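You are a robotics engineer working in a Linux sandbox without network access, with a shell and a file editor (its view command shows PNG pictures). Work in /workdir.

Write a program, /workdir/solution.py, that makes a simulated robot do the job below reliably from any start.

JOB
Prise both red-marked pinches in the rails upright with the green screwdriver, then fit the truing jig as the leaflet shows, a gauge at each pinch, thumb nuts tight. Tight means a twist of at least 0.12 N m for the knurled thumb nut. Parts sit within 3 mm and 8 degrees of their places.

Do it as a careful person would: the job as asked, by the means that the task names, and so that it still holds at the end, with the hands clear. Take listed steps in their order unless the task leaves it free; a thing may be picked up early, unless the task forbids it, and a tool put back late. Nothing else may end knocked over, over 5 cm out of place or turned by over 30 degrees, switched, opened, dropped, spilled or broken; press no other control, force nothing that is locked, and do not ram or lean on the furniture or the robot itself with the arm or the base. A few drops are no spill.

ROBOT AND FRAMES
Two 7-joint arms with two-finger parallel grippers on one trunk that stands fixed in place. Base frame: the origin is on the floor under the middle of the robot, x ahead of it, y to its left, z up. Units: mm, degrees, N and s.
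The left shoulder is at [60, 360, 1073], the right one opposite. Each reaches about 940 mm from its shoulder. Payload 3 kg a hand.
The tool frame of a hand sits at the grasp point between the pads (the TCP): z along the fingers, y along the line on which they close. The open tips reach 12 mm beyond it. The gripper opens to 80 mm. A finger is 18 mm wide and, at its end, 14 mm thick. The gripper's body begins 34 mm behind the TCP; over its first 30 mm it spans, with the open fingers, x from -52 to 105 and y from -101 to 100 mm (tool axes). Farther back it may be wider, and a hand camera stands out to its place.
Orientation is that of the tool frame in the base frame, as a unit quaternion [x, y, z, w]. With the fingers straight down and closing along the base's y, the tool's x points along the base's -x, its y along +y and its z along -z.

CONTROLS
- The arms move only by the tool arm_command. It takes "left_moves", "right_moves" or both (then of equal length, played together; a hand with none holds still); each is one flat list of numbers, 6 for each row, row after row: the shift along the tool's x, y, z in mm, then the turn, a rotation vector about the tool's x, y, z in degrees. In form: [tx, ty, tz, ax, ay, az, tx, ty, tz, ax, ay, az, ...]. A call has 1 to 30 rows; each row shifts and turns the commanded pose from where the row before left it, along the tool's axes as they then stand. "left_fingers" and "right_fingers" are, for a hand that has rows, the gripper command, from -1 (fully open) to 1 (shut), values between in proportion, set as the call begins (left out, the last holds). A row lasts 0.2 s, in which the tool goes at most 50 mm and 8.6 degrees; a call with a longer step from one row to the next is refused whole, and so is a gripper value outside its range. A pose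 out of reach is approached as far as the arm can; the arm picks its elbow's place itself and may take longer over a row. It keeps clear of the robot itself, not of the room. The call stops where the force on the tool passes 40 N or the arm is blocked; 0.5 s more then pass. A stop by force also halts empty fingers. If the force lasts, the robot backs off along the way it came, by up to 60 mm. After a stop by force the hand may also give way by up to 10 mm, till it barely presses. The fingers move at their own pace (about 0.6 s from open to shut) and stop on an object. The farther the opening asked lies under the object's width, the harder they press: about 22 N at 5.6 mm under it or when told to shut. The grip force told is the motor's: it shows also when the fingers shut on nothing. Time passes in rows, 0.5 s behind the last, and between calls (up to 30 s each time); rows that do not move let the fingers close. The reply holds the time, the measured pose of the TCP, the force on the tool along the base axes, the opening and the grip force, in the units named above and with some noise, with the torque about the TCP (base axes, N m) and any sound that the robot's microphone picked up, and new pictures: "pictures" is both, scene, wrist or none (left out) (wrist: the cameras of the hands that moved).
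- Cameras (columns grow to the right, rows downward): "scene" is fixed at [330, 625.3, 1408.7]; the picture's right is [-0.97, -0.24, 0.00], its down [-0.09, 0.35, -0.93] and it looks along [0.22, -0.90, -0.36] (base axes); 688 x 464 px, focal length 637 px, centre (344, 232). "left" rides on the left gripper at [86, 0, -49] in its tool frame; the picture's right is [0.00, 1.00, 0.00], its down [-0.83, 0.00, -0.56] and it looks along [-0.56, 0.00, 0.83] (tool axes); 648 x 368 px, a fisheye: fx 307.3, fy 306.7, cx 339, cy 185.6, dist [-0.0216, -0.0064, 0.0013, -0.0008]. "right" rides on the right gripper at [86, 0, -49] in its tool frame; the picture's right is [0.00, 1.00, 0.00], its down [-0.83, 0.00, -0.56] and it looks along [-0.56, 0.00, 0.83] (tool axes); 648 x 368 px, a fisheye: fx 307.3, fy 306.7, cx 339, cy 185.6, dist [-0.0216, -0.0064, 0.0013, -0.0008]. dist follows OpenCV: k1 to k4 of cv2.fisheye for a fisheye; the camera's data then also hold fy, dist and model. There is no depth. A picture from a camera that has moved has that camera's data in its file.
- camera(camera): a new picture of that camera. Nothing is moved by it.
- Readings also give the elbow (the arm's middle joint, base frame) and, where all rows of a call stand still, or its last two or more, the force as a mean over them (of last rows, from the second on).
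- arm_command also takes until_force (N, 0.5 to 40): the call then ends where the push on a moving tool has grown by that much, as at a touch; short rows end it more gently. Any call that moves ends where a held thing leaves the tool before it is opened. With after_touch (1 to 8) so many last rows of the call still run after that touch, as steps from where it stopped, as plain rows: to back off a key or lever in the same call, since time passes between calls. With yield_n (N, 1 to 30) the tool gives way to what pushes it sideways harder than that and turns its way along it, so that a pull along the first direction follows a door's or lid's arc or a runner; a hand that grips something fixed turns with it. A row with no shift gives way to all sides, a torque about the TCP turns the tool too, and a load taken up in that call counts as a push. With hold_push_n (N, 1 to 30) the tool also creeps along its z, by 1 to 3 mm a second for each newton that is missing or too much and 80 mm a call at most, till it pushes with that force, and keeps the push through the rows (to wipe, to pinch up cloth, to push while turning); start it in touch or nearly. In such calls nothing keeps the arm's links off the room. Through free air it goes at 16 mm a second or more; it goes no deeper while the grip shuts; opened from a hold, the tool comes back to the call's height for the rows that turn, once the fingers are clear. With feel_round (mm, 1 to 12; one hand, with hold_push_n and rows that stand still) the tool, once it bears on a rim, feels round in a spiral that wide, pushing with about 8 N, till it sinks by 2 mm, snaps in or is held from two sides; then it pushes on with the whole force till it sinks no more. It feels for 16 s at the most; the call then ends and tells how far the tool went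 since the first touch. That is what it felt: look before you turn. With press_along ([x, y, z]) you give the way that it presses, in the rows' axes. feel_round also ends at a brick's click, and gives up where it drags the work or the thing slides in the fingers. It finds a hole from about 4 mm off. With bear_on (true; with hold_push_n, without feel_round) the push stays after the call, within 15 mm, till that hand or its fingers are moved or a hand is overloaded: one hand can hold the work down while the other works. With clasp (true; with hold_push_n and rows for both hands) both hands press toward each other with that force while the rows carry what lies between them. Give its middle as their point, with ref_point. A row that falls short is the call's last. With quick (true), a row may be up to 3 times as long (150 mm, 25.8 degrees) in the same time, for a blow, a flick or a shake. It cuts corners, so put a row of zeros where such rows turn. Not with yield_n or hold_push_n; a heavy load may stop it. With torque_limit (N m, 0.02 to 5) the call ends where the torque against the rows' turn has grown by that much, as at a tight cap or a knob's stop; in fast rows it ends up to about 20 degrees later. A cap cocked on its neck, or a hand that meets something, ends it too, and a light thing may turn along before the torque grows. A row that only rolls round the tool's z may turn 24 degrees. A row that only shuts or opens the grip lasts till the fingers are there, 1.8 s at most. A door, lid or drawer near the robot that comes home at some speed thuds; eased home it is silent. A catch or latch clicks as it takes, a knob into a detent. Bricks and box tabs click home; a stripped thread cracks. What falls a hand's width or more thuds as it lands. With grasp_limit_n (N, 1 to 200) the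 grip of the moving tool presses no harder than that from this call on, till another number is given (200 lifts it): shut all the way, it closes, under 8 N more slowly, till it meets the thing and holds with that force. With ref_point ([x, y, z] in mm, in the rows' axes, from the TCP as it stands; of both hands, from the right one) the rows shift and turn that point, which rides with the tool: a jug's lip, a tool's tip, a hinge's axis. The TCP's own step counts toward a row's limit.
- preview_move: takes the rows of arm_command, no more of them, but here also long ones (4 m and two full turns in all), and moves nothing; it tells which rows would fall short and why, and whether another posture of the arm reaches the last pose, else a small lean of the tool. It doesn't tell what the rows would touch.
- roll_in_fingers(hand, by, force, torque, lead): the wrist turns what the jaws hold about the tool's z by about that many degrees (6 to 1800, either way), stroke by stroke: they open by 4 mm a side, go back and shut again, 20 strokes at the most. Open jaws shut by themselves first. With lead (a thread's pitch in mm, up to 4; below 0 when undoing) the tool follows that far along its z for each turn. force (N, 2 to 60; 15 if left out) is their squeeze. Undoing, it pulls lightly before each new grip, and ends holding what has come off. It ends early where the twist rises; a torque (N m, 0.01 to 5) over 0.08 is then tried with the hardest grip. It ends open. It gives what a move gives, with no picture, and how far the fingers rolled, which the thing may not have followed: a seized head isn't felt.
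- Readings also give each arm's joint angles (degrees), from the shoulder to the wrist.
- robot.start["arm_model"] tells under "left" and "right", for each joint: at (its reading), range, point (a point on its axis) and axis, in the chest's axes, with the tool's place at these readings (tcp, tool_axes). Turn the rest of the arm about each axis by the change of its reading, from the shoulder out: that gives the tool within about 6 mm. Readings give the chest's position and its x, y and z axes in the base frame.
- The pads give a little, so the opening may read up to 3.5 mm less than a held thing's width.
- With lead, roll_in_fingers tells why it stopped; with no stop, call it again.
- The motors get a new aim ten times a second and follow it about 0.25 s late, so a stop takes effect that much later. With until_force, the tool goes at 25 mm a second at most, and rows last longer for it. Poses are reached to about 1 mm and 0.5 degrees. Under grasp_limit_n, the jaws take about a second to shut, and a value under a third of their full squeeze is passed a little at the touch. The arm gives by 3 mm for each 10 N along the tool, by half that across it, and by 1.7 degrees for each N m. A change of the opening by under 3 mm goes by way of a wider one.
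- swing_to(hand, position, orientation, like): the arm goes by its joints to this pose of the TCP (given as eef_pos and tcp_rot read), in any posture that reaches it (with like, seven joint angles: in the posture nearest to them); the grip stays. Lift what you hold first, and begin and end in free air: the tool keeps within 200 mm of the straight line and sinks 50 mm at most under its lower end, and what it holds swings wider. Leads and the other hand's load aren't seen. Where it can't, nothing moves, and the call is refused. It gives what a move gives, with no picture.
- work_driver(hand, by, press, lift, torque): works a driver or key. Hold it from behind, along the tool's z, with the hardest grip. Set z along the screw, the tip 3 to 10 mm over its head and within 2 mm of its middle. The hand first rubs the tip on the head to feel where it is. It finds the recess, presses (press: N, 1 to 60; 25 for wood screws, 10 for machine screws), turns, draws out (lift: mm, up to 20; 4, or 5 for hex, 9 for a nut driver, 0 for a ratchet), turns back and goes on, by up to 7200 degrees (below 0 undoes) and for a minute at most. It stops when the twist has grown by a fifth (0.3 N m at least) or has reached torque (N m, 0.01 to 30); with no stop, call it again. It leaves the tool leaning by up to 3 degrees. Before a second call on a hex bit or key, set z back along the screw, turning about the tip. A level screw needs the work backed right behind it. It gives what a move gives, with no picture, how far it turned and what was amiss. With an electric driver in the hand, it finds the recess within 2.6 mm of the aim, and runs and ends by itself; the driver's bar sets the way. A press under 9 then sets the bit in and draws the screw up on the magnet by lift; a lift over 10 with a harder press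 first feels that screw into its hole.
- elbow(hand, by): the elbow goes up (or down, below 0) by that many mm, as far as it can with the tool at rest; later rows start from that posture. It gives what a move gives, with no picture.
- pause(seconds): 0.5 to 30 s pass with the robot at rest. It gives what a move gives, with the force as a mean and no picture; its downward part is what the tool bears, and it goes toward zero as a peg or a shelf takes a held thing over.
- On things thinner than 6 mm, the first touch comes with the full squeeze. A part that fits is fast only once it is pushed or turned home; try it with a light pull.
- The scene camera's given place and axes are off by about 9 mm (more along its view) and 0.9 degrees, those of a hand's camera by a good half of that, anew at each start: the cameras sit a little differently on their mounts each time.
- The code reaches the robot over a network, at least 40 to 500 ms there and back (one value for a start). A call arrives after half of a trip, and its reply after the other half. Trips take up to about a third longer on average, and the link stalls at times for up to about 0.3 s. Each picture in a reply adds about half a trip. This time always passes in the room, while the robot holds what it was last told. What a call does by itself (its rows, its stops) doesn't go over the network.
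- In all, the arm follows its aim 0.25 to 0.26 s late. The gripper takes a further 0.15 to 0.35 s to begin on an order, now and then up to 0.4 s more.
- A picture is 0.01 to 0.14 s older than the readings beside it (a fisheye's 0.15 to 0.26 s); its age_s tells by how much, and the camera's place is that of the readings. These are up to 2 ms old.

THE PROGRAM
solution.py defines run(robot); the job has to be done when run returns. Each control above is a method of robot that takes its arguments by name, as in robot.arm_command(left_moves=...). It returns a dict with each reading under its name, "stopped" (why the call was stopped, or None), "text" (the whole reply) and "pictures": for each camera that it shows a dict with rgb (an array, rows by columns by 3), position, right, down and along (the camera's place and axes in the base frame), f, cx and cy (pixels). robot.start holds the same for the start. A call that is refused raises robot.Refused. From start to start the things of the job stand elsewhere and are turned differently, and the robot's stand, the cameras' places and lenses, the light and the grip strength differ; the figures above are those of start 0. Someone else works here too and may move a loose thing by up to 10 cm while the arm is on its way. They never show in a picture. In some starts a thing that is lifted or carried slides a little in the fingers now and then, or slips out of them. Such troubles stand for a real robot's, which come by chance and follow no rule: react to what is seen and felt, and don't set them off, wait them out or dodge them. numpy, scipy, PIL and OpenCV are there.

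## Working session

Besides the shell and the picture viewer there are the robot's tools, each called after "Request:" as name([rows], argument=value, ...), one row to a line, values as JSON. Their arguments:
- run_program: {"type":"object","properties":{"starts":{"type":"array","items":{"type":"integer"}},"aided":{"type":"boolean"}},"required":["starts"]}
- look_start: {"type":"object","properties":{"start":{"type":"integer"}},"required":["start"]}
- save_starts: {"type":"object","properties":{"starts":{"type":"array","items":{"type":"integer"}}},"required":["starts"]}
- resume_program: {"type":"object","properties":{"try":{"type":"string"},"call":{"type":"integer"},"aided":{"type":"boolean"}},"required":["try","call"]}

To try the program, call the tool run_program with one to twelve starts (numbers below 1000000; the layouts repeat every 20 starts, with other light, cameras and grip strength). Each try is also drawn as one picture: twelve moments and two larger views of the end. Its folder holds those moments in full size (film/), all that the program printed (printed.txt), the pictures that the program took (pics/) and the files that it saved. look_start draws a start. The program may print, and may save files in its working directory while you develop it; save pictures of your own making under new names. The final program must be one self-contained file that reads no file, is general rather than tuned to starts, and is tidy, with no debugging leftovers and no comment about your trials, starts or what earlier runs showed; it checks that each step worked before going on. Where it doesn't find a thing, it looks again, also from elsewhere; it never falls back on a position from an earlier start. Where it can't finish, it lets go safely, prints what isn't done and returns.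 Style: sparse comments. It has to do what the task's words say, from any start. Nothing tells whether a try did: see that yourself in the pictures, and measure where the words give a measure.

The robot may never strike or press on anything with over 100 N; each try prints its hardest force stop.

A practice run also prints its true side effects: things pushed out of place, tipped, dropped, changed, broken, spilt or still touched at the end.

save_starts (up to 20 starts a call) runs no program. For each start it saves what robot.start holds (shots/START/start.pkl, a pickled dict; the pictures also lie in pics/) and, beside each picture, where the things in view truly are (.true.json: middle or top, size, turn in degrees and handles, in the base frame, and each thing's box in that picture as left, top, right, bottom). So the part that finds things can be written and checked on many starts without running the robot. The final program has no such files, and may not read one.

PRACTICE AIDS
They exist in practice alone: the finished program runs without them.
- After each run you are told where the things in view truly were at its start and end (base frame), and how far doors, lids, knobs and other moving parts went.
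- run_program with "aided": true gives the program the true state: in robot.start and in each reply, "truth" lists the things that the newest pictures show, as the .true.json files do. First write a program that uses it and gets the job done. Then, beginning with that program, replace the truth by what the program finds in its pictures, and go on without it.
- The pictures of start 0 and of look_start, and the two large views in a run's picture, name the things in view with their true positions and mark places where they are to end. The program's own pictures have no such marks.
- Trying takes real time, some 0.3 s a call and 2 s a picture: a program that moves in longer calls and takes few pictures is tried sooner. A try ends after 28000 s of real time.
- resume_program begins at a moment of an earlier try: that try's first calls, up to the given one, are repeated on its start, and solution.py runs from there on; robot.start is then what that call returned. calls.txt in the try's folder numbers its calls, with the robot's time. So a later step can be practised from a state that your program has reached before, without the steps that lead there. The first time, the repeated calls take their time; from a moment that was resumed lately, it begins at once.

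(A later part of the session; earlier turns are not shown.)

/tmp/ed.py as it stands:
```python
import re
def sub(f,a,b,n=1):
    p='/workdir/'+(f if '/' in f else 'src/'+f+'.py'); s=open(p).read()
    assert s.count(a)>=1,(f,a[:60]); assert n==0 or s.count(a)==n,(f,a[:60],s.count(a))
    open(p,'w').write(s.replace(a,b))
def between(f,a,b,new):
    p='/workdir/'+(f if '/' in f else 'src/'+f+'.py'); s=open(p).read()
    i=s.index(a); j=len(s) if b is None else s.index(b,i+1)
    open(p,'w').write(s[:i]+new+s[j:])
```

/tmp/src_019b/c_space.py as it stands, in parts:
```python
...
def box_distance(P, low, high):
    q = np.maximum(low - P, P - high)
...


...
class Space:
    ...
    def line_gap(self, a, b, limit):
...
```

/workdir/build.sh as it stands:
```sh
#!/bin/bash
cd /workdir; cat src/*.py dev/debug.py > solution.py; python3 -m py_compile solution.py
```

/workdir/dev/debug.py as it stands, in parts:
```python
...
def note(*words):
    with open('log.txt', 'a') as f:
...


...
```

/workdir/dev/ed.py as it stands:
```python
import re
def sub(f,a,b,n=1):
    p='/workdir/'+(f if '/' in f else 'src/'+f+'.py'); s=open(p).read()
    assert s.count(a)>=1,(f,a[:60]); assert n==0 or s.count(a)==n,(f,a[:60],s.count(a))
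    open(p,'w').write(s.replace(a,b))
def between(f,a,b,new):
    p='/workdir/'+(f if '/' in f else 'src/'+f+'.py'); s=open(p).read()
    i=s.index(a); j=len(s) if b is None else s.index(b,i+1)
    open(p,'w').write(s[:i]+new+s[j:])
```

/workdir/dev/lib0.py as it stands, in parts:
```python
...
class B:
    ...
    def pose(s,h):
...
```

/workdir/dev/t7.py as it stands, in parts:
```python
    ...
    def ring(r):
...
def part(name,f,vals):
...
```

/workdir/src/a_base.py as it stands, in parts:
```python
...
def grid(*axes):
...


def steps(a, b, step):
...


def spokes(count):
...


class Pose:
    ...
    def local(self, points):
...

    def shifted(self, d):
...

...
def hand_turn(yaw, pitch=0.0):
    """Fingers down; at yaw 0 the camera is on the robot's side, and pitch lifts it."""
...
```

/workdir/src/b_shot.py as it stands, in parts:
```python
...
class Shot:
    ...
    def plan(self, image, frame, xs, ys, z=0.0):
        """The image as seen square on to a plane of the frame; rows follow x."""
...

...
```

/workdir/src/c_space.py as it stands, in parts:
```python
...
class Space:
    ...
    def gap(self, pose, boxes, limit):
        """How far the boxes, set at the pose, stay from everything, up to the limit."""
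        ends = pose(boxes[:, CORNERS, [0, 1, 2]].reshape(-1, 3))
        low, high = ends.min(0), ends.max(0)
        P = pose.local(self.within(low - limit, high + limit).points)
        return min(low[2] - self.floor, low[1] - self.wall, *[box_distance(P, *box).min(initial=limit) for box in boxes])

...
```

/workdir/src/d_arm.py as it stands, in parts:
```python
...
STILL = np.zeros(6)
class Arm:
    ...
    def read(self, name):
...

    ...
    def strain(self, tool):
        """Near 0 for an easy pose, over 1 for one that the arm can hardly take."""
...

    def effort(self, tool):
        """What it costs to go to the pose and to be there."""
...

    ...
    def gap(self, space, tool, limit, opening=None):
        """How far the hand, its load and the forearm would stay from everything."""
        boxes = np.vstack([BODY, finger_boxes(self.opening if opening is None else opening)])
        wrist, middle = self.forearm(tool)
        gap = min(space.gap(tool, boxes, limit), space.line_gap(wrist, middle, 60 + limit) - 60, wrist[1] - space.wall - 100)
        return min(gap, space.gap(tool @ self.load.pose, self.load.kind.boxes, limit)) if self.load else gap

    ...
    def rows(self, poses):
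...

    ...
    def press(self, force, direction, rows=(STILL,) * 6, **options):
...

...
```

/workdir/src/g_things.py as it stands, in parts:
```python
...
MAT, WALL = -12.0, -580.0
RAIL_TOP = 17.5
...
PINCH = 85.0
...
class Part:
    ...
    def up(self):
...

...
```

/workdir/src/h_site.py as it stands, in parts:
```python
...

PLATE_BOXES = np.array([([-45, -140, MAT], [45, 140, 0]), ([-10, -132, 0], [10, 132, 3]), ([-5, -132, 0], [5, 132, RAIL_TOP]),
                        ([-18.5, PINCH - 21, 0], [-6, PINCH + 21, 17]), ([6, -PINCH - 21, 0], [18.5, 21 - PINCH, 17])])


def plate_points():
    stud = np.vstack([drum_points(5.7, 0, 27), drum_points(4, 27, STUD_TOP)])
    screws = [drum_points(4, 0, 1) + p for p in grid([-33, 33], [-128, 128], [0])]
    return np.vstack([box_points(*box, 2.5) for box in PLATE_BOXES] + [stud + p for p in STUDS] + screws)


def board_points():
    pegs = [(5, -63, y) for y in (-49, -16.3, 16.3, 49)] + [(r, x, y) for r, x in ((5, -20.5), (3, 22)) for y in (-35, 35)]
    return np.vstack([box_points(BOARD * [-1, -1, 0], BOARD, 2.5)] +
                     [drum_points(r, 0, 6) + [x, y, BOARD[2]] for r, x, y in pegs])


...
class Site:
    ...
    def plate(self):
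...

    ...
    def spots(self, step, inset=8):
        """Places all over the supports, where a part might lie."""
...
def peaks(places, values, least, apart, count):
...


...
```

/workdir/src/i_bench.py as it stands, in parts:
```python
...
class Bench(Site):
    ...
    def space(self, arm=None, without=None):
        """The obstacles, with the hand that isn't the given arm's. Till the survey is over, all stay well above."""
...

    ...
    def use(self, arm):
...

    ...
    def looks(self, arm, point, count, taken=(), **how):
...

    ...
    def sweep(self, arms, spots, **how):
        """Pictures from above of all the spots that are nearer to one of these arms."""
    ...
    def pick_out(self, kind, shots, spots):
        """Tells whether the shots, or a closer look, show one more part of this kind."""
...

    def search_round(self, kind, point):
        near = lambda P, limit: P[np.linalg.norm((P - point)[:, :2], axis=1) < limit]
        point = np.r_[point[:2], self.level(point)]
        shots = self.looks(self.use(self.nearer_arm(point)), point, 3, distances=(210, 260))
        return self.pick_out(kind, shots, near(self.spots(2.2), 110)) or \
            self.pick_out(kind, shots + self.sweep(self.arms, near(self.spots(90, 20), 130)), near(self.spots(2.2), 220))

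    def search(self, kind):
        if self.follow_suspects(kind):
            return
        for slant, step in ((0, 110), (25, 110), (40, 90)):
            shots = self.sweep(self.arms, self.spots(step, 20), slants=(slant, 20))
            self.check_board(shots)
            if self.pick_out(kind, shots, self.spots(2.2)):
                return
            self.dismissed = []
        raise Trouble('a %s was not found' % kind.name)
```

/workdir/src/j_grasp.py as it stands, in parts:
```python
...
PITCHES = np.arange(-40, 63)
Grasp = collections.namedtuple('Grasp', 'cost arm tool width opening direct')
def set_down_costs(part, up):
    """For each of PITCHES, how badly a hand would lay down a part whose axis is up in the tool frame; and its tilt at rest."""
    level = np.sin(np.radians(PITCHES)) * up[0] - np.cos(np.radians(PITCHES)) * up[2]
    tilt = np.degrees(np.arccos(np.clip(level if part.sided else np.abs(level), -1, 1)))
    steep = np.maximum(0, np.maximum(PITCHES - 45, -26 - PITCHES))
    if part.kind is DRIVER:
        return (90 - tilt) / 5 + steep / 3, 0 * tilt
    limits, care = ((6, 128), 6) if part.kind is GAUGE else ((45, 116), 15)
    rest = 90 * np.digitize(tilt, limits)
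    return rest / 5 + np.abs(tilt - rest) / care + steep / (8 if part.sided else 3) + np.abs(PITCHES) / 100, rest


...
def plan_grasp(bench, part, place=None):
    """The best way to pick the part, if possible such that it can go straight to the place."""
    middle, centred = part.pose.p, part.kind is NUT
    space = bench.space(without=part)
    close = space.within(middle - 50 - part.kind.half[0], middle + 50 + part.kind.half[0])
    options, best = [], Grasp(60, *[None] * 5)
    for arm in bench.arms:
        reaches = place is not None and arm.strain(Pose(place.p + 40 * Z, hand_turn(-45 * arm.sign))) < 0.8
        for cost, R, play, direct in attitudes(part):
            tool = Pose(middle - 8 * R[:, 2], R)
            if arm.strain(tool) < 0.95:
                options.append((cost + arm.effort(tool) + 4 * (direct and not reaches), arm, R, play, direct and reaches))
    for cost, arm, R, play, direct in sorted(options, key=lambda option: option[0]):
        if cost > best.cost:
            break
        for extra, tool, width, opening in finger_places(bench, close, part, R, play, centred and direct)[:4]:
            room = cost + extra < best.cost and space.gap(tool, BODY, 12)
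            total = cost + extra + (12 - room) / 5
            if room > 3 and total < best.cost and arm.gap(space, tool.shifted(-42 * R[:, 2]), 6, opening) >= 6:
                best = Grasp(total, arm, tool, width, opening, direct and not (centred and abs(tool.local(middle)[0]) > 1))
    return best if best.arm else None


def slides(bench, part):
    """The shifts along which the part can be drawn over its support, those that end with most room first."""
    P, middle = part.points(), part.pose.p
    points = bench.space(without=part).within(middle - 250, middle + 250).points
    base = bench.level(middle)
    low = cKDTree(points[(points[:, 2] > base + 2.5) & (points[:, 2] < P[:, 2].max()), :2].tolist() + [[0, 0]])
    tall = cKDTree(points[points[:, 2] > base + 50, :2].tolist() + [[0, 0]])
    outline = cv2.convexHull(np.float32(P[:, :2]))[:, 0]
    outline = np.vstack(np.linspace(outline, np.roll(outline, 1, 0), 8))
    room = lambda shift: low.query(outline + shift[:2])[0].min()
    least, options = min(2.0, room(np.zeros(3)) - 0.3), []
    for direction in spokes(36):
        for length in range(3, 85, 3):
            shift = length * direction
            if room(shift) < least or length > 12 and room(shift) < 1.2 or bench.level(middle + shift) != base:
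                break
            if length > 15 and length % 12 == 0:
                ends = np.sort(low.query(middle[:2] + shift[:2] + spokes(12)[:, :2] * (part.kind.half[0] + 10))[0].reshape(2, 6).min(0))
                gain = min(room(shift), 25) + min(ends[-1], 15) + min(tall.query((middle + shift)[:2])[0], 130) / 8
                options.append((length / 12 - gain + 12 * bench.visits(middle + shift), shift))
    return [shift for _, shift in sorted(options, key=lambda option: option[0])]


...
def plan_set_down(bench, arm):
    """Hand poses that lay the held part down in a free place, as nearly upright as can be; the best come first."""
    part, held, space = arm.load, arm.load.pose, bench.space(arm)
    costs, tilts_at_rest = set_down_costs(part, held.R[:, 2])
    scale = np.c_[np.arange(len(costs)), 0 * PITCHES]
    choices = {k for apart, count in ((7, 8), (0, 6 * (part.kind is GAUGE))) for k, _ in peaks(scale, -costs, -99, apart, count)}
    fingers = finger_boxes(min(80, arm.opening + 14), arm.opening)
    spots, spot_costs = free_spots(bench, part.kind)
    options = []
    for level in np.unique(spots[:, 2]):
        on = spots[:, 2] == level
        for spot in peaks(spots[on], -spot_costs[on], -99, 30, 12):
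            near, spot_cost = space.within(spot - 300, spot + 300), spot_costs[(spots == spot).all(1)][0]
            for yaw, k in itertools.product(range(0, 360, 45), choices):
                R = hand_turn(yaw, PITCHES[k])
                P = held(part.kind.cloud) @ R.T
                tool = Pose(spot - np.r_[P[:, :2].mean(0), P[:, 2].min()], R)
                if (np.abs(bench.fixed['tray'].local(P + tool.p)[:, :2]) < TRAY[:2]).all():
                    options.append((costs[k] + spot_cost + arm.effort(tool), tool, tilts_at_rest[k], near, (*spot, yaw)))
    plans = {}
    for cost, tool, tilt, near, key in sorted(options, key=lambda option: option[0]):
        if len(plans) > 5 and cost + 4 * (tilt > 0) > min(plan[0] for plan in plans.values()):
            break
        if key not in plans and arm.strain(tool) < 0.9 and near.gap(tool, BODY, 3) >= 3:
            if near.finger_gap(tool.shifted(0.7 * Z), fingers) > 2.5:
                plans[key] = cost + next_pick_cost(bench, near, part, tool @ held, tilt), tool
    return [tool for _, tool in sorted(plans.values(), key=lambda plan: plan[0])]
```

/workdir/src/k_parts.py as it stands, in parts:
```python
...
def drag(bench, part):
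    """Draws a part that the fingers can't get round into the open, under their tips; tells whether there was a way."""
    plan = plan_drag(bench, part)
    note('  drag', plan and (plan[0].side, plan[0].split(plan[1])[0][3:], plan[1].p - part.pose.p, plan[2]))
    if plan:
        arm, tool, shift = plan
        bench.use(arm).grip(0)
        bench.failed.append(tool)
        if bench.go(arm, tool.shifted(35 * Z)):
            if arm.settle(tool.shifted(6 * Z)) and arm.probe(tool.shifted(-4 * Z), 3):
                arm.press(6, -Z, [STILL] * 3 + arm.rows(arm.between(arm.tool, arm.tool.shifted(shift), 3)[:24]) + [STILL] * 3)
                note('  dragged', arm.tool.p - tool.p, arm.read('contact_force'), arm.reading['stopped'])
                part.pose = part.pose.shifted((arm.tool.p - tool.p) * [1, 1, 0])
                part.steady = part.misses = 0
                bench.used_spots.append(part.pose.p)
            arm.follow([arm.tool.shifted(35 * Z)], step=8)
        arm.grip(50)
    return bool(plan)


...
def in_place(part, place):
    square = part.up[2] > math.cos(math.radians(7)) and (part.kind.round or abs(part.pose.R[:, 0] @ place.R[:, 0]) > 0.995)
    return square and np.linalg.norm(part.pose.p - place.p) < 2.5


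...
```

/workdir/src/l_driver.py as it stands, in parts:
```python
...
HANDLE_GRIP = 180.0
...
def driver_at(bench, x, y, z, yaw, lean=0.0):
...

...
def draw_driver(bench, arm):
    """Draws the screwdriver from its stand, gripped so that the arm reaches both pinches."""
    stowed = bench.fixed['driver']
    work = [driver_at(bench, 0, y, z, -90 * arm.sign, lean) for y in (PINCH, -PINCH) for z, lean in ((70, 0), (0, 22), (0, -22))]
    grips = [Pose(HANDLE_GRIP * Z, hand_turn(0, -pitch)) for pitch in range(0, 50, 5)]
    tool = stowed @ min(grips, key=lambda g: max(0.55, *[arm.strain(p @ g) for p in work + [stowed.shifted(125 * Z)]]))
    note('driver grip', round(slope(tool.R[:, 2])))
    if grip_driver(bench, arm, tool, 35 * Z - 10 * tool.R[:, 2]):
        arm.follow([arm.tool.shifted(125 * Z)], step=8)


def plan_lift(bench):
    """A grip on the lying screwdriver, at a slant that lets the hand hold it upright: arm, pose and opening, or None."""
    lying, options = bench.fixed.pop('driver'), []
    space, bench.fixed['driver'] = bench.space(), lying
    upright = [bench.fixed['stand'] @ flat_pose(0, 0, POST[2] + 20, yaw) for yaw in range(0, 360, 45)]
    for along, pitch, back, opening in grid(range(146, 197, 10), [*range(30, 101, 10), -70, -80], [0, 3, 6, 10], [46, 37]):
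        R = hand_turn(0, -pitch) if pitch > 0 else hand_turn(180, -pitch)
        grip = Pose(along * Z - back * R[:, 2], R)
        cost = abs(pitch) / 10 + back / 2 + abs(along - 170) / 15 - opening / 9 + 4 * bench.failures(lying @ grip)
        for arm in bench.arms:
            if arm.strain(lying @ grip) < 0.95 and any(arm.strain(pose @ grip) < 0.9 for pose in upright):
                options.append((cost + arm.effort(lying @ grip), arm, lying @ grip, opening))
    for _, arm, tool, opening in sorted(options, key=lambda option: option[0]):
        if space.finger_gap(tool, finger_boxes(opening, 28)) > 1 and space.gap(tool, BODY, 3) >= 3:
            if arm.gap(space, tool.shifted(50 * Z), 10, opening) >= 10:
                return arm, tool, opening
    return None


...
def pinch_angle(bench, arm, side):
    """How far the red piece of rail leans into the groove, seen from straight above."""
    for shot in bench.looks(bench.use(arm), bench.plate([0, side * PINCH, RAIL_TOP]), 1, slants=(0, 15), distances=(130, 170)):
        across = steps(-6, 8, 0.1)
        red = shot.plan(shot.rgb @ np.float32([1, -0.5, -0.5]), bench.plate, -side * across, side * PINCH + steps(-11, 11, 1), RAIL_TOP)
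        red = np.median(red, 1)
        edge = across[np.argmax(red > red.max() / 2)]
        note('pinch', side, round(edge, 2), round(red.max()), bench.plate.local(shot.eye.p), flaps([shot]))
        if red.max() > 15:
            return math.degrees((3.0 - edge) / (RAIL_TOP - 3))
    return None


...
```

```bash
cd /workdir; python3 - <<'E'
exec(open('/workdir/dev/ed.py').read())
sub('c_space',"        return min(low[2] - self.floor, low[1] - self.wall, *[box_distance(P, *box).min(initial=limit) for box in boxes])",
"        gaps = [box_distance(P, *box).min(initial=limit) for box in boxes]\n        return min(low[2] - self.floor, low[1] - self.wall, *gaps)")
sub('d_arm',"        gap = min(space.gap(tool, boxes, limit), space.line_gap(wrist, middle, 60 + limit) - 60, wrist[1] - space.wall - 100)\n",
"        gap = min(space.line_gap(wrist, middle, 60 + limit) - 60, wrist[1] - space.wall - 100)\n        gap = min(gap, space.gap(tool, boxes, limit))\n")
between('h_site',"PLATE_BOXES = ","\n\ndef plate_points",'''PLATE_BOXES = np.array([([-45, -140, MAT], [45, 140, 0]),
                        ([-10, -132, 0], [10, 132, 3]), ([-5, -132, 0], [5, 132, RAIL_TOP]),
                        ([-18.5, PINCH - 21, 0], [-6, PINCH + 21, 17]), ([6, -PINCH - 21, 0], [18.5, 21 - PINCH, 17])])
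''')
sub('h_site',"    pegs = [(5, -63, y) for y in (-49, -16.3, 16.3, 49)] + [(r, x, y) for r, x in ((5, -20.5), (3, 22)) for y in (-35, 35)]",
"    pegs = [(5, -63, y) for y in (-49, -16.3, 16.3, 49)]\n    pegs += [(r, x, y) for r, x in ((5, -20.5), (3, 22)) for y in (-35, 35)]")
between('i_bench',"        return self.pick_out(kind, shots, near(self.spots(2.2), 110)) or","\n    def search(",'''        if self.pick_out(kind, shots, near(self.spots(2.2), 110)):
            return True
        shots += self.sweep(self.arms, near(self.spots(90, 20), 130))
        return self.pick_out(kind, shots, near(self.spots(2.2), 220))
''')
sub('j_grasp','"""For each of PITCHES, how badly a hand would lay down a part whose axis is up in the tool frame; and its tilt at rest."""','"""For each of PITCHES, the cost of laying the part down and its tilt at rest; up is in the tool frame."""')
sub('j_grasp',"                options.append((cost + arm.effort(tool) + 4 * (direct and not reaches), arm, R, play, direct and reaches))",
"                cost += arm.effort(tool) + 4 * (direct and not reaches)\n                options.append((cost, arm, R, play, direct and reaches))")
sub('j_grasp',"                best = Grasp(total, arm, tool, width, opening, direct and not (centred and abs(tool.local(middle)[0]) > 1))",
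"                off_centre = centred and abs(tool.local(middle)[0]) > 1\n                best = Grasp(total, arm, tool, width, opening, direct and not off_centre)")
sub('j_grasp',"                ends = np.sort(low.query(middle[:2] + shift[:2] + spokes(12)[:, :2] * (part.kind.half[0] + 10))[0].reshape(2, 6).min(0))\n                gain = min(room(shift), 25) + min(ends[-1], 15) +",
"                ring = middle + shift + spokes(12) * (part.kind.half[0] + 10)\n                for_fingers = low.query(ring[:, :2])[0].reshape(2, 6).min(0).max()\n                gain = min(room(shift), 25) + min(for_fingers, 15) +")
sub('j_grasp',"    choices = {k for apart, count in ((7, 8), (0, 6 * (part.kind is GAUGE))) for k, _ in peaks(scale, -costs, -99, apart, count)}",
"    spread, finest = peaks(scale, -costs, -99, 7, 8), peaks(scale, -costs, -99, 0, 6 * (part.kind is GAUGE))\n    choices = {k for k, _ in [*spread, *finest]}")
sub('j_grasp',"                    options.append((costs[k] + spot_cost + arm.effort(tool), tool, tilts_at_rest[k], near, (*spot, yaw)))",
"                    cost = costs[k] + spot_cost + arm.effort(tool)\n                    options.append((cost, tool, tilts_at_rest[k], near, (*spot, yaw)))")
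sub('k_parts',"                arm.press(6, -Z, [STILL] * 3 + arm.rows(arm.between(arm.tool, arm.tool.shifted(shift), 3)[:24]) + [STILL] * 3)",
"                rows = arm.rows(arm.between(arm.tool, arm.tool.shifted(shift), 3)[:24])\n                arm.press(6, -Z, [STILL] * 3 + rows + [STILL] * 3)")
sub('k_parts',"    square = part.up[2] > math.cos(math.radians(7)) and (part.kind.round or abs(part.pose.R[:, 0] @ place.R[:, 0]) > 0.995)\n    return square and np.linalg.norm(part.pose.p - place.p) < 2.5",
"    square = part.kind.round or abs(part.pose.R[:, 0] @ place.R[:, 0]) > 0.995\n    return square and part.up[2] > math.cos(math.radians(7)) and np.linalg.norm(part.pose.p - place.p) < 2.5")
between('l_driver',"    work = [driver_at(bench, 0, y, z, -90","    note('driver grip'",'''    work = [driver_at(bench, 0, y, z, -90 * arm.sign, lean)
            for y in (PINCH, -PINCH) for z, lean in ((70, 0), (0, 22), (0, -22))] + [stowed.shifted(125 * Z)]
    grips = [Pose(HANDLE_GRIP * Z, hand_turn(0, -pitch)) for pitch in range(0, 50, 5)]
    tool = stowed @ min(grips, key=lambda grip: max(0.55, *[arm.strain(pose @ grip) for pose in work]))
''')
sub('l_driver','"""A grip on the lying screwdriver, at a slant that lets the hand hold it upright: arm, pose and opening, or None."""','"""A grip on the lying screwdriver that lets the hand hold it upright: arm, pose and opening, or None."""')
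sub('l_driver',"    for along, pitch, back, opening in grid(range(146, 197, 10), [*range(30, 101, 10), -70, -80], [0, 3, 6, 10], [46, 37]):",
"    pitches = [*range(30, 101, 10), -70, -80]\n    for along, pitch, back, opening in grid(range(146, 197, 10), pitches, [0, 3, 6, 10], [46, 37]):")
between('l_driver',"    for shot in bench.looks(bench.use(arm), bench.plate([0, side * PINCH","        edge = across",'''    across, along = steps(-6, 8, 0.1), side * PINCH + steps(-11, 11, 1)
    pinch = bench.plate([0, side * PINCH, RAIL_TOP])
    for shot in bench.looks(bench.use(arm), pinch, 1, slants=(0, 15), distances=(130, 170)):
        redness = shot.rgb @ np.float32([1, -0.5, -0.5])
        red = np.median(shot.plan(redness, bench.plate, -side * across, along, RAIL_TOP), 1)
''')
E
cat > final.sh <<'E'
#!/bin/bash
cd /workdir; cat src/*.py | grep -v -E '^\s*(note|report|keep)\(' > ${1:-solution.py}; python3 -m py_compile ${1:-solution.py}
E
chmod +x final.sh; ./final.sh /tmp/final.py; grep -n "note(\|keep(\|check(\|report(\|flaps\|moment(" /tmp/final.py; awk 'length>120' /tmp/final.py; wc /tmp/final.py
cat > dev/lint.py <<'E'
import ast,sys,builtins,collections
src=open(sys.argv[1]).read(); T=ast.parse(src)
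names=collections.Counter(n.id for n in ast.walk(T) if isinstance(n,ast.Name) and isinstance(n.ctx,ast.Load))
attrs=collections.Counter(n.attr for n in ast.walk(T) if isinstance(n,ast.Attribute) and isinstance(n.ctx,ast.Load))
defined=set(dir(builtins))
for n in ast.walk(T):
    if isinstance(n,(ast.FunctionDef,ast.ClassDef)):
        defined.add(n.name)
        if not names[n.name] and not attrs[n.name] and not n.name.startswith('__'): print('unused def',n.name)
    elif isinstance(n,ast.Name) and isinstance(n.ctx,ast.Store): defined.add(n.id)
    elif isinstance(n,ast.arg): defined.add(n.arg)
    elif isinstance(n,ast.alias):
        defined.add(n.asname or n.name)
        if not names[n.asname or n.name]: print('unused import',n.name)
    elif isinstance(n,ast.ExceptHandler) and n.name: defined.add(n.name)
    elif isinstance(n,ast.Attribute) and isinstance(n.ctx,ast.Store) and not attrs[n.attr]: print('unused attr',n.attr)
print('undefined',set(names)-defined)
G={t.id for n in T.body if isinstance(n,ast.Assign) for x in n.targets for t in ast.walk(x) if isinstance(t,ast.Name)}
print('unused globals',[g for g in G if not names[g]])
G|={n.name for n in T.body if isinstance(n,(ast.FunctionDef,ast.ClassDef))}|{a.asname or a.name for n in ast.walk(T) if isinstance(n,(ast.Import,ast.ImportFrom)) for a in n.names}|set(dir(builtins))
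for f in [x for n in T.body for x in (n.body if isinstance(n,ast.ClassDef) else [n]) if isinstance(x,ast.FunctionDef)]:
    st={n.id for n in ast.walk(f) if isinstance(n,ast.Name) and isinstance(n.ctx,ast.Store)}|{n.arg for n in ast.walk(f) if isinstance(n,ast.arg)}|{n.name for n in ast.walk(f) if isinstance(n,(ast.FunctionDef,ast.ExceptHandler)) and n is not f and n.name}
    ld={n.id for n in ast.walk(f) if isinstance(n,ast.Name) and isinstance(n.ctx,ast.Load)}
    if st-ld-{'_','self'}: print(f.name,'unused',st-ld-{'_','self'})
    if ld-st-G: print(f.name,'UNDEFINED',ld-st-G)
E
python3 dev/lint.py /tmp/final.py; ./build.sh; OMP_NUM_THREADS=1 timeout 100 python3 dev/t36.py 2>&1 | tail -8 | cut -c1-200
```

```text
1827:def recheck(bench, kind, place):
2118:        yield 'checking a ' + kind.name, lambda kind=kind, place=place: recheck(bench, kind, bench.plate @ place)
  2147  13121 102464 /tmp/final.py
unused def run
undefined set()
unused globals []
__init__ unused {'y'}
tighten unused {'place'}
```

```bash
cd /workdir; ls; wc -l src/*.py; cat build.sh final.sh; cat /tmp/f.sh; ls runs | tail -5
```

```text
__pycache__
build.sh
data
dev
final.sh
pics
runs
shots
solution.py
src
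start0
truth_tab.py
v
    93 src/a_base.py
   126 src/b_shot.py
    62 src/c_space.py
   177 src/d_arm.py
    86 src/e_cal.py
   115 src/f_shape.py
   190 src/g_things.py
   238 src/h_site.py
   275 src/i_bench.py
   206 src/j_grasp.py
   302 src/k_parts.py
   274 src/l_driver.py
    44 src/z_run.py
  2188 total
#!/bin/bash
cd /workdir; cat src/*.py dev/debug.py > solution.py; python3 -m py_compile solution.py
#!/bin/bash
cd /workdir; cat src/*.py | grep -v -E '^\s*(note|report|keep)\(' > ${1:-solution.py}; python3 -m py_compile ${1:-solution.py}
g () { sed -n "/${3:-stow}/,\$p" data/r$1/$2/log.txt | grep -v "elbow\|stow\|lean" | sed -E 's/np.float64//g; s/  */ /g; s/\[ /[/g; s/; the commanded pose is now the measured one//; s/([0-9]\.[0-9]{2})[0-9]+/\1/g' | cut -c1-${4:-130}; }
cpy () { for d in runs/$1_start*; do n=${d##*start}; mkdir -p data/r$1/$n; s=$(dirname $(find $d -name log.txt)); cp $s/*.pkl $s/log.txt $d/calls.txt data/r$1/$n/ 2>/dev/null; done; }
023_start94
023_start95
023_start96
023_start98
023_start99
```

```bash
cd /workdir; cat src/a_base.py src/b_shot.py src/c_space.py src/d_arm.py
```

```text
"""Prises both pinches in the rails upright and fits the truing jig."""
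import collections
import copy
import functools
import itertools
import math

import cv2
import numpy as np
from scipy.optimize import least_squares
from scipy.spatial import cKDTree
from scipy.spatial.transform import Rotation

X, Y, Z = np.eye(3)
DOWN = np.diag([-1.0, 1.0, -1.0])
LENS = np.array([86.0, 0.0, -49.0])
GAZE = np.array([-0.5629, 0.0, 0.8266])


class Trouble(Exception):
    pass


def turn(axis, degrees):
    return Rotation.from_rotvec(np.radians(degrees) * np.asarray(axis, float)).as_matrix()


def turn_vector(R):
    return np.degrees(Rotation.from_matrix(R).as_rotvec())


def unit(v):
    return v / (np.linalg.norm(v, axis=-1, keepdims=True) + 1e-12)


def swing(a, b):
    """The shortest rotation that takes direction a to direction b."""
    c = np.cross(a, b)
    return turn(unit(c), math.degrees(math.atan2(np.linalg.norm(c), a @ b)))


def heading(v):
    return math.degrees(math.atan2(v[1], v[0]))


def slope(axis):
    return math.degrees(math.acos(min(1.0, abs(axis[2]))))


def grid(*axes):
    return np.stack(np.meshgrid(*axes, indexing='ij'), -1).reshape(-1, len(axes))


def steps(a, b, step):
    return np.linspace(a, b, int(math.ceil(abs(b - a) / step)) + 1)


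def spokes(count):
    a = np.arange(count) * 2 * np.pi / count
    return np.c_[np.cos(a), np.sin(a), np.zeros(count)]


class Pose:
    def __init__(self, p, R=None):
        self.p = np.array(p, float)
        self.R = np.eye(3) if R is None else np.array(R, float)

    def __call__(self, points):
        return np.asarray(points, float) @ self.R.T + self.p

    def __matmul__(self, other):
        return Pose(self(other.p), self.R @ other.R)

    def inverse(self):
        return Pose(-self.p @ self.R, self.R.T)

    def local(self, points):
        return (np.asarray(points, float) - self.p) @ self.R

    def shifted(self, d):
        return Pose(self.p + d, self.R)

    def swung(self, Q, about):
        return Pose(about + Q @ (self.p - about), Q @ self.R)


def flat_pose(x, y, z, yaw):
    return Pose([x, y, z], turn(Z, yaw))


def hand_turn(yaw, pitch=0.0):
    """Fingers down; at yaw 0 the camera is on the robot's side, and pitch lifts it."""
    return turn(Z, yaw) @ turn(Y, pitch) @ DOWN


# ---------------------------------------------------------------- pictures

def ramp(v, a, b):
    return np.clip((v - a) / (b - a), 0, 1)


def band(v, a, b, c, d):
    return ramp(v, a, b) * ramp(v, d, c)


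# How well hue, saturation and value fit each colour.
COLOURS = {
    'red': lambda h, s, v: ramp(np.abs((h + 178) % 360 - 180), 23, 15) * ramp(s, 0.22, 0.38) * ramp(s * v, 9, 17),
    'brass': lambda h, s, v: np.maximum(band(h, 22, 30, 58, 68) * ramp(s + v / 1300, 0.64, 0.73) * ramp(v, 15, 30),
                                        0.6 * ramp(v, 205, 220) * np.maximum(ramp(s, 0.15, 0.1), ramp(h, 46, 52))),
    'wood': lambda h, s, v: band(h, 15, 25, 48, 58) * band(s, 0.12, 0.25, 0.68, 0.85) * ramp(v, 40, 70),
    'green': lambda h, s, v: band(h, 65, 85, 160, 180) * ramp(s, 0.1, 0.22) * ramp(v, 12, 25),
    'blue': lambda h, s, v: band(h, 185, 200, 230, 245) * ramp(s, 0.18, 0.32) * ramp(v, 25, 45),
    'white': lambda h, s, v: ramp(s, 0.38, 0.26) * ramp(v, 70, 120),
    'steel': lambda h, s, v: ramp(s, 0.75, 0.55) * ramp(v, 18, 45),
    'black': lambda h, s, v: ramp(s * v, 34, 18) * ramp(v, 170, 120),
}


def sample(image, uv):
    flat = np.asarray(uv, np.float32).reshape(-1, 2)
    padded = np.zeros((len(flat) // 512 + 1, 512, 2), np.float32)
    padded.reshape(-1, 2)[:len(flat)] = flat
    values = cv2.remap(image, padded, None, cv2.INTER_LINEAR).reshape(-1, *image.shape[2:])
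    return values[:len(flat)].reshape(np.shape(uv)[:-1] + image.shape[2:]).astype(np.float32)


def long_lines(edges, half=30):
    c, s = cv2.split(edges)
    least, lines = np.maximum(0.2, 0.85 * np.hypot(c, s)), np.zeros(c.shape, np.uint8)
    for a in np.radians(np.arange(0, 180, 5)):
        along = cv2.dilate(np.uint8(c * math.cos(2 * a) + s * math.sin(2 * a) > least), np.ones((3, 3), np.uint8))
        x, y = round(-half * math.sin(a)), round(half * math.cos(a))
        line = cv2.line(np.zeros((2 * half + 1,) * 2, np.uint8), (half - x, half - y), (half + x, half + y), 1)
        lines |= cv2.morphologyEx(along, cv2.MORPH_OPEN, line, borderValue=0)
    return lines


class Shot:
    """A picture of a hand's camera."""

    def __init__(self, data, arm):
        self.arm, self.lens, self.rgb = arm, data, np.asarray(data['rgb'], np.uint8)
        self.tool, self.opening = arm.tool, arm.opening
        axes = Rotation.from_matrix(np.array([data['right'], data['down'], data['along']]).T)
        self.given = Pose(data['position'], axes.as_matrix())
        self.remount()

    def mounted(self, mount):
        return self.given @ Pose(mount[:3], turn(mount[3:], 1))

    def remount(self):
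        c = self.lens
        self.eye, self.maps = self.mounted(self.arm.mount), {}
        self.open = np.zeros(self.rgb.shape[:2], np.uint8)
        cv2.circle(self.open, (round(c['cx']), round(c['cy'])), round(1.03 * c['f']), 1, -1)
        self.open[[0, -1]] = self.open[:, [0, -1]] = 0
        for (low, high), side in itertools.product(FINGER, (-1, 1)):
            P = box_points(np.array(low) - 1.0, np.array(high) + 1.0, 9) + Y * self.opening / 2
            outline = self.project(self.tool(P * [1, side, 1]))
            cv2.fillConvexPoly(self.open, cv2.convexHull(outline.astype(np.int32)), 0)

    def project(self, points, eye=None):
        return self.pixels((eye or self.eye).local(points))

    def pixels(self, Q):
        c, k = self.lens, [float(v) for v in self.lens['dist']]
        r = np.sqrt(Q[..., 0] ** 2 + Q[..., 1] ** 2 + 1e-9)
        t = np.arctan2(r, Q[..., 2])
        t2 = np.minimum(t * t, 2.0)
        s = t * (1 + t2 * (k[0] + t2 * (k[1] + t2 * (k[2] + t2 * k[3])))) / r
        return np.stack([c['cx'] + c['f'] * s * Q[..., 0], c['cy'] + c['fy'] * s * Q[..., 1]], -1)

    def shows(self, points):
        return sample(self.open, self.project(points)) > 0

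    def worth(self, points):
        """How good a view this is of the points: near, from above, and not hidden by the fingers."""
        ray = self.eye.p - points
        distance = np.linalg.norm(ray, axis=-1)
        return self.shows(points) * ramp(ray[..., 2] / distance, 0.5, 0.9) * (200 / distance) ** 2

    def plan(self, image, frame, xs, ys, z=0.0):
        """The image as seen square on to a plane of the frame; rows follow x."""
        return sample(image, self.project(frame(grid(xs, ys, [z]))).reshape(len(xs), len(ys), 2))

    def colour(self, name):
        if name not in self.maps:
            hsv = cv2.cvtColor(cv2.GaussianBlur(self.rgb * self.arm.balance, (0, 0), 0.6), cv2.COLOR_RGB2HSV)
            self.maps[name] = np.uint8(255 * COLOURS[name](*cv2.split(hsv)) * self.open)
        return self.maps[name]

    def slopes(self, blur):
        image = np.log(cv2.GaussianBlur(self.rgb.mean(2, np.float32), (0, 0), blur) + 12)
        return np.hypot(cv2.Scharr(image, -1, 1, 0), cv2.Scharr(image, -1, 0, 1)) / 32

    def detail(self):
        """Where the edges are neither soft, like a shadow's, nor long and straight."""
        if 'detail' not in self.maps:
            sharp = ramp(cv2.dilate(self.slopes(0.7), np.ones((3, 3), np.uint8)) / (self.slopes(3) + 1e-4), 1.4, 2.0)
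            self.maps['detail'] = np.uint8(255 * sharp * self.open * (1 - long_lines(self.edges(0, False))))
        return np.float32(self.maps['detail']) / 255

    def clutter(self):
        strong = ramp(self.slopes(1), 0.02, 0.05) * cv2.erode(self.detail(), np.ones((5, 5), np.uint8))
        return cv2.GaussianBlur(strong, (0, 0), 7)

    @functools.lru_cache(32)
    def edges(self, blur, curved):
        """Edges of any contrast, as the cosine and sine of twice their normal's angle; if curved, only the detail."""
        if blur:
            return cv2.GaussianBlur(self.edges(0, curved), (0, 0), blur) * math.hypot(1, blur)
        if curved:
            return self.edges(0, False) * self.detail()[..., None]
        image = cv2.GaussianBlur(self.rgb.astype(np.float32), (0, 0), 0.7)
        gx, gy = cv2.Scharr(image, -1, 1, 0) / 32, cv2.Scharr(image, -1, 0, 1) / 32
        xx, xy, yy = (gx * gx).mean(2), (gx * gy).mean(2), (gy * gy).mean(2)
        level = cv2.dilate(xx + yy, np.ones((5, 5), np.uint8)) + (0.6 + 0.012 * image.mean(2)) ** 2
        return np.dstack([xx - yy, 2 * xy]) * (self.open / level)[..., None]


# ---------------------------------------------------------------- free space

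def box_points(low, high, step):
    P = grid(*[steps(a, b, step) for a, b in zip(low, high)])
    return P[((P == low) | (P == high)).any(1)]


def drum_points(radius, low, high, step=2.5):
    return np.vstack([spokes(int(2 * np.pi * r / step) + 4) * r + Z * z for z in steps(low, high, step)
                      for r in (steps(radius, 1, step) if z in (low, high) else [radius])])


def box_distance(P, low, high):
    q = np.maximum(low - P, P - high)
    return np.linalg.norm(np.maximum(q, 0), axis=-1) + np.minimum(q.max(-1), 0)


# The hand as boxes in the tool frame; a finger's y counts from its pad.
FINGER = np.array([([-9, 0, -6], [9, 14, 12]), ([-10, 0, -16], [10, 20, -6]), ([-10.5, 0, -36], [10.5, 27, -16])])
BODY = np.array([([-33, -101, -100], [33, 101, -34]), ([-52, -45, -100], [33, 45, -45]),
                 ([33, -12, -100], [75, 12, -45]), ([62, -20, -75], [84, 20, -35]), ([62, -20, -75], [97, 20, -44]),
                 ([62, -20, -75], [105, 20, -55]), ([-50, -55, -270], [55, 55, -100])], float)
CORNERS = grid([0, 1], [0, 1], [0, 1])


def finger_boxes(opening, closed=None):
    """The room that the fingers sweep between the two openings."""
    boxes = FINGER + np.outer([opening if closed is None else closed, opening], Y) / 2
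    return np.vstack([boxes, np.sort(boxes * [1, -1, 1], axis=1)])


class Space:
    """Points on the obstacles, over a floor and left of a wall."""

    def __init__(self, points, floor, wall):
        self.points, self.floor, self.wall = points, floor, wall

    def within(self, low, high):
        P = self.points
        for k in (2, 1, 0):
            P = P[(P[:, k] > low[k]) & (P[:, k] < high[k])]
        return Space(P, self.floor, self.wall)

    def gap(self, pose, boxes, limit):
        """How far the boxes, set at the pose, stay from everything, up to the limit."""
        ends = pose(boxes[:, CORNERS, [0, 1, 2]].reshape(-1, 3))
        low, high = ends.min(0), ends.max(0)
        P = pose.local(self.within(low - limit, high + limit).points)
        gaps = [box_distance(P, *box).min(initial=limit) for box in boxes]
        return min(low[2] - self.floor, low[1] - self.wall, *gaps)

    def finger_gap(self, tool, boxes):
        """Like gap, but the tips may come nearer to what is under them than to what is beside them."""
        below = self.gap(tool, boxes, 6)
        return min(4 * below, self.gap(tool.shifted(4 * Z), boxes, 6)) if below > 0 else below

    def line_gap(self, a, b, limit):
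        P = self.within(np.minimum(a, b) - limit, np.maximum(a, b) + limit).points - a
        along = np.clip(P @ (b - a) / ((b - a) @ (b - a)), 0, 1)
        return np.linalg.norm(P - np.outer(along, b - a), axis=1).min(initial=limit)


# ---------------------------------------------------------------- arms

STILL = np.zeros(6)


class Arm:
    """One arm. Its load is the Part that it holds, with the pose in the tool frame."""

    def __init__(self, robot, side):
        self.robot, self.side = robot, side
        self.sign = 1 if side == 'left' else -1
        self.reading = robot.start
        self.model = {name: np.array(value) for name, value in robot.start['arm_model'][side].items()}
        self.chest = Pose(robot.start['chest position'])
        self.shoulder = self.chest(self.model['point'][0])
        self.mount, self.balance = np.zeros(6), np.ones(3, np.float32)
        self.rest = Pose(self.shoulder + [270, 20 * self.sign, 227], DOWN)
        self.posture = list(self.reading[side + '_joint angles'])
        self.load = None

    def read(self, name):
        return np.array(self.reading[self.side + '_' + name], float)

    @property
    def tool(self):
        return Pose(self.read('eef_pos'), Rotation.from_quat(self.read('tcp_rot')).as_matrix())

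    @property
    def opening(self):
        return float(self.read('opening'))

    @property
    def held(self):
        return self.tool @ self.load.pose

    def holding_at(self, pose):
        return pose @ self.load.pose.inverse()

    def split(self, tool):
        """A pose as place, lean and yaw, the yaw wound as the last joint allows; and that joint's middle yaw."""
        lean = swing(-Z, tool.R[:, 2])
        yaw = heading(-(lean.T @ tool.R)[:, 0])
        middle = heading(tool.p - 207 * tool.R[:, 2] - self.shoulder) - 45 * self.sign
        return np.r_[tool.p, turn_vector(lean), middle + (yaw - middle + 180) % 360 - 180], middle

    def strain(self, tool):
        """Near 0 for an easy pose, over 1 for one that the arm can hardly take."""
        state, middle = self.split(tool)
        wrist = tool.local(self.shoulder) + 207 * Z
        reach = math.hypot(math.hypot(*wrist[:2]) - 88, wrist[2])
        return max((reach - 560) / 140, (330 - reach) / 110, (abs(state[6] - middle) - 105) / 45, 0)

    def effort(self, tool):
        """What it costs to go to the pose and to be there."""
        way = self.split(tool)[0] - self.split(self.tool)[0]
        return np.linalg.norm(way[:3]) / 300 + np.linalg.norm(way[3:]) / 120 + 3 * self.strain(tool) ** 2

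    def forearm(self, tool):
        """About where the wrist and the middle of the forearm would be."""
        wrist = tool(88 * unit(tool.local(self.shoulder) * [1, 1, 0]) - 207 * Z)
        line = 0.56 * (self.shoulder - wrist)
        up = unit(np.cross(line, np.cross(Z, line))) * math.sqrt(max(0.0, 393 ** 2 - line @ line))
        return wrist, wrist + 0.6 * (line + up)

    def gap(self, space, tool, limit, opening=None):
        """How far the hand, its load and the forearm would stay from everything."""
        boxes = np.vstack([BODY, finger_boxes(self.opening if opening is None else opening)])
        wrist, middle = self.forearm(tool)
        gap = min(space.line_gap(wrist, middle, 60 + limit) - 60, wrist[1] - space.wall - 100)
        gap = min(gap, space.gap(tool, boxes, limit))
        return min(gap, space.gap(tool @ self.load.pose, self.load.kind.boxes, limit)) if self.load else gap

    def linkage(self, angles):
        """The tool's pose, and each joint's place and axis, at these joint angles."""
        moved, places, axes = self.chest, [], []
        for point, axis, change in zip(self.model['point'], self.model['axis'], angles - self.model['at']):
            places.append(moved(point))
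            axes.append(moved.R @ axis)
            moved = moved @ Pose([0, 0, 0]).swung(turn(axis, change), point)
        return moved @ Pose(self.model['tcp'], self.model['tool_axes'].T), np.array(places), np.array(axes)

    def manages(self, space, path):
        """Whether the joints stay in range and the links clear, when the joints turn as little as the path allows."""
        angles, (low, high) = self.read('joint angles'), self.model['range'].T
        slack = min(4, (angles - low).min() - 1, (high - angles).min() - 1)
        for goal in path:
            for _ in range(2):
                tool, places, axes = self.linkage(angles)
                jacobian = np.vstack([np.cross(axes, tool.p - places).T / 300, axes.T])
                miss = np.r_[np.degrees(goal.p - tool.p) / 300, turn_vector(goal.R @ tool.R.T)]
                angles = angles + np.linalg.pinv(jacobian) @ miss
            elbow, wrist = places[3:5]
            if (angles < low + slack).any() or (angles > high - slack).any() or np.linalg.norm(miss) > 2:
                return False
            if min(elbow[1], wrist[1]) < space.wall + 95 or space.line_gap(wrist, (wrist + elbow) / 2, 60) < 60:
                return False
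        return True

    def raise_elbow(self):
        """The elbow strays sideways from move to move; this brings it back up."""
        shoulder, _, _, elbow, wrist, _, _ = self.linkage(self.read('joint angles'))[1]
        if abs((elbow - shoulder) @ unit(np.cross(wrist - shoulder, Z))) > 60:
            self.reading = self.robot.elbow(hand=self.side, by=200)
            note('elbow', self.side, elbow, self.read('elbow'), self.read('joint angles'), self.reading['stopped'])

    def swing_to_rest(self):
        try:
            self.reading = self.robot.swing_to(hand=self.side, position=self.rest.p.tolist(), like=self.posture,
                                               orientation=Rotation.from_matrix(self.rest.R).as_quat().tolist())
        except self.robot.Refused:
            return False
        return not self.reading['stopped']

    def points(self):
        hand = [self.tool(box_points(*box, 15)) for box in np.vstack([BODY, finger_boxes(self.opening)])]
        ball = 55 * unit(box_points([-1, -1, -1], [1, 1, 1], 0.7))
        forearm = [p + ball for p in np.linspace(*self.linkage(self.read('joint angles'))[1][3:5], 8)]
        return np.vstack(hand + forearm + ([self.held(self.load.kind.cloud)] if self.load else []))

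    def between(self, a, b, step=45.0, degrees=8.0):
        u, v = self.split(a)[0], self.split(b)[0]
        d = v - u
        n = math.ceil(max(np.linalg.norm(d[:3]) / step, 1.05 * np.linalg.norm(d[3:]) / degrees, 1e-3))
        states = [u + d * (i + 1) / n for i in range(n)]
        return [Pose(s[:3], turn(s[3:6], 1) @ turn(Z, s[6]) @ DOWN) for s in states]

    def through(self, stops, **pace):
        return [p for a, b in zip([self.tool] + stops, stops) for p in self.between(a, b, **pace)]

    def rows(self, poses):
        return [np.r_[a.local(b.p), turn_vector(a.R.T @ b.R)] for a, b in zip([self.tool] + poses, poses)]

    def command(self, rows, **options):
        options[self.side + '_moves'] = [float(v) for row in rows for v in row]
        self.reading = self.robot.arm_command(**options)
        return self.reading['stopped']

    def follow(self, stops, still=2, step=45.0, degrees=8.0, **options):
        """Moves through the stops in straight lines, dwelling at corners; returns why it ended early, if it did."""
        poses = self.through([stop for stop in stops for _ in range(2)][:-1], step=step, degrees=degrees)
        while len(poses) + still > 30:
            count = min(30, len(poses) - 1)
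            if self.command(self.rows(poses[:count]), **options):
                return self.reading['stopped']
            poses = self.between(self.tool, poses[count], step, degrees) + poses[count + 1:]
        return self.command(self.rows(poses) + [STILL] * still, **options)

    def settle(self, tool, within=0.6):
        """Goes to a nearby pose, and corrects until it is there; tells whether it touched nothing."""
        for _ in range(5):
            miss, twist = self.tool.p - tool.p, np.linalg.norm(turn_vector(self.tool.R.T @ tool.R))
            if max(np.hypot(*miss[:2]), abs(miss[2]) / 2, twist) < within:
                break
            if self.follow([tool], step=5, degrees=4, until_force=8):
                return False
        return True

    def probe(self, tool, force=4, step=4.0):
        """Goes gently toward the pose; tells whether it touched something on the way."""
        return bool(self.follow([tool], still=1, step=step, until_force=force))

    def press(self, force, direction, rows=(STILL,) * 6, **options):
        return self.command(rows, hold_push_n=force, press_along=[float(v) for v in direction @ self.tool.R], **options)

    def grip(self, opening):
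        self.command([STILL] * 5, **{self.side + '_fingers': float(np.clip(1 - opening / 40, -1, 1))})
        return self.opening

    def reaches(self, stops):
        rows = self.rows(self.through(stops, step=150, degrees=30)[:30])
        reply = self.robot.preview_move(**{self.side + '_moves': [float(v) for row in rows for v in row]})
        return not any('would fall short' in key for key in reply)

    def shoot(self):
        return Shot(self.robot.camera(camera=self.side)['pictures'][self.side], self)
```

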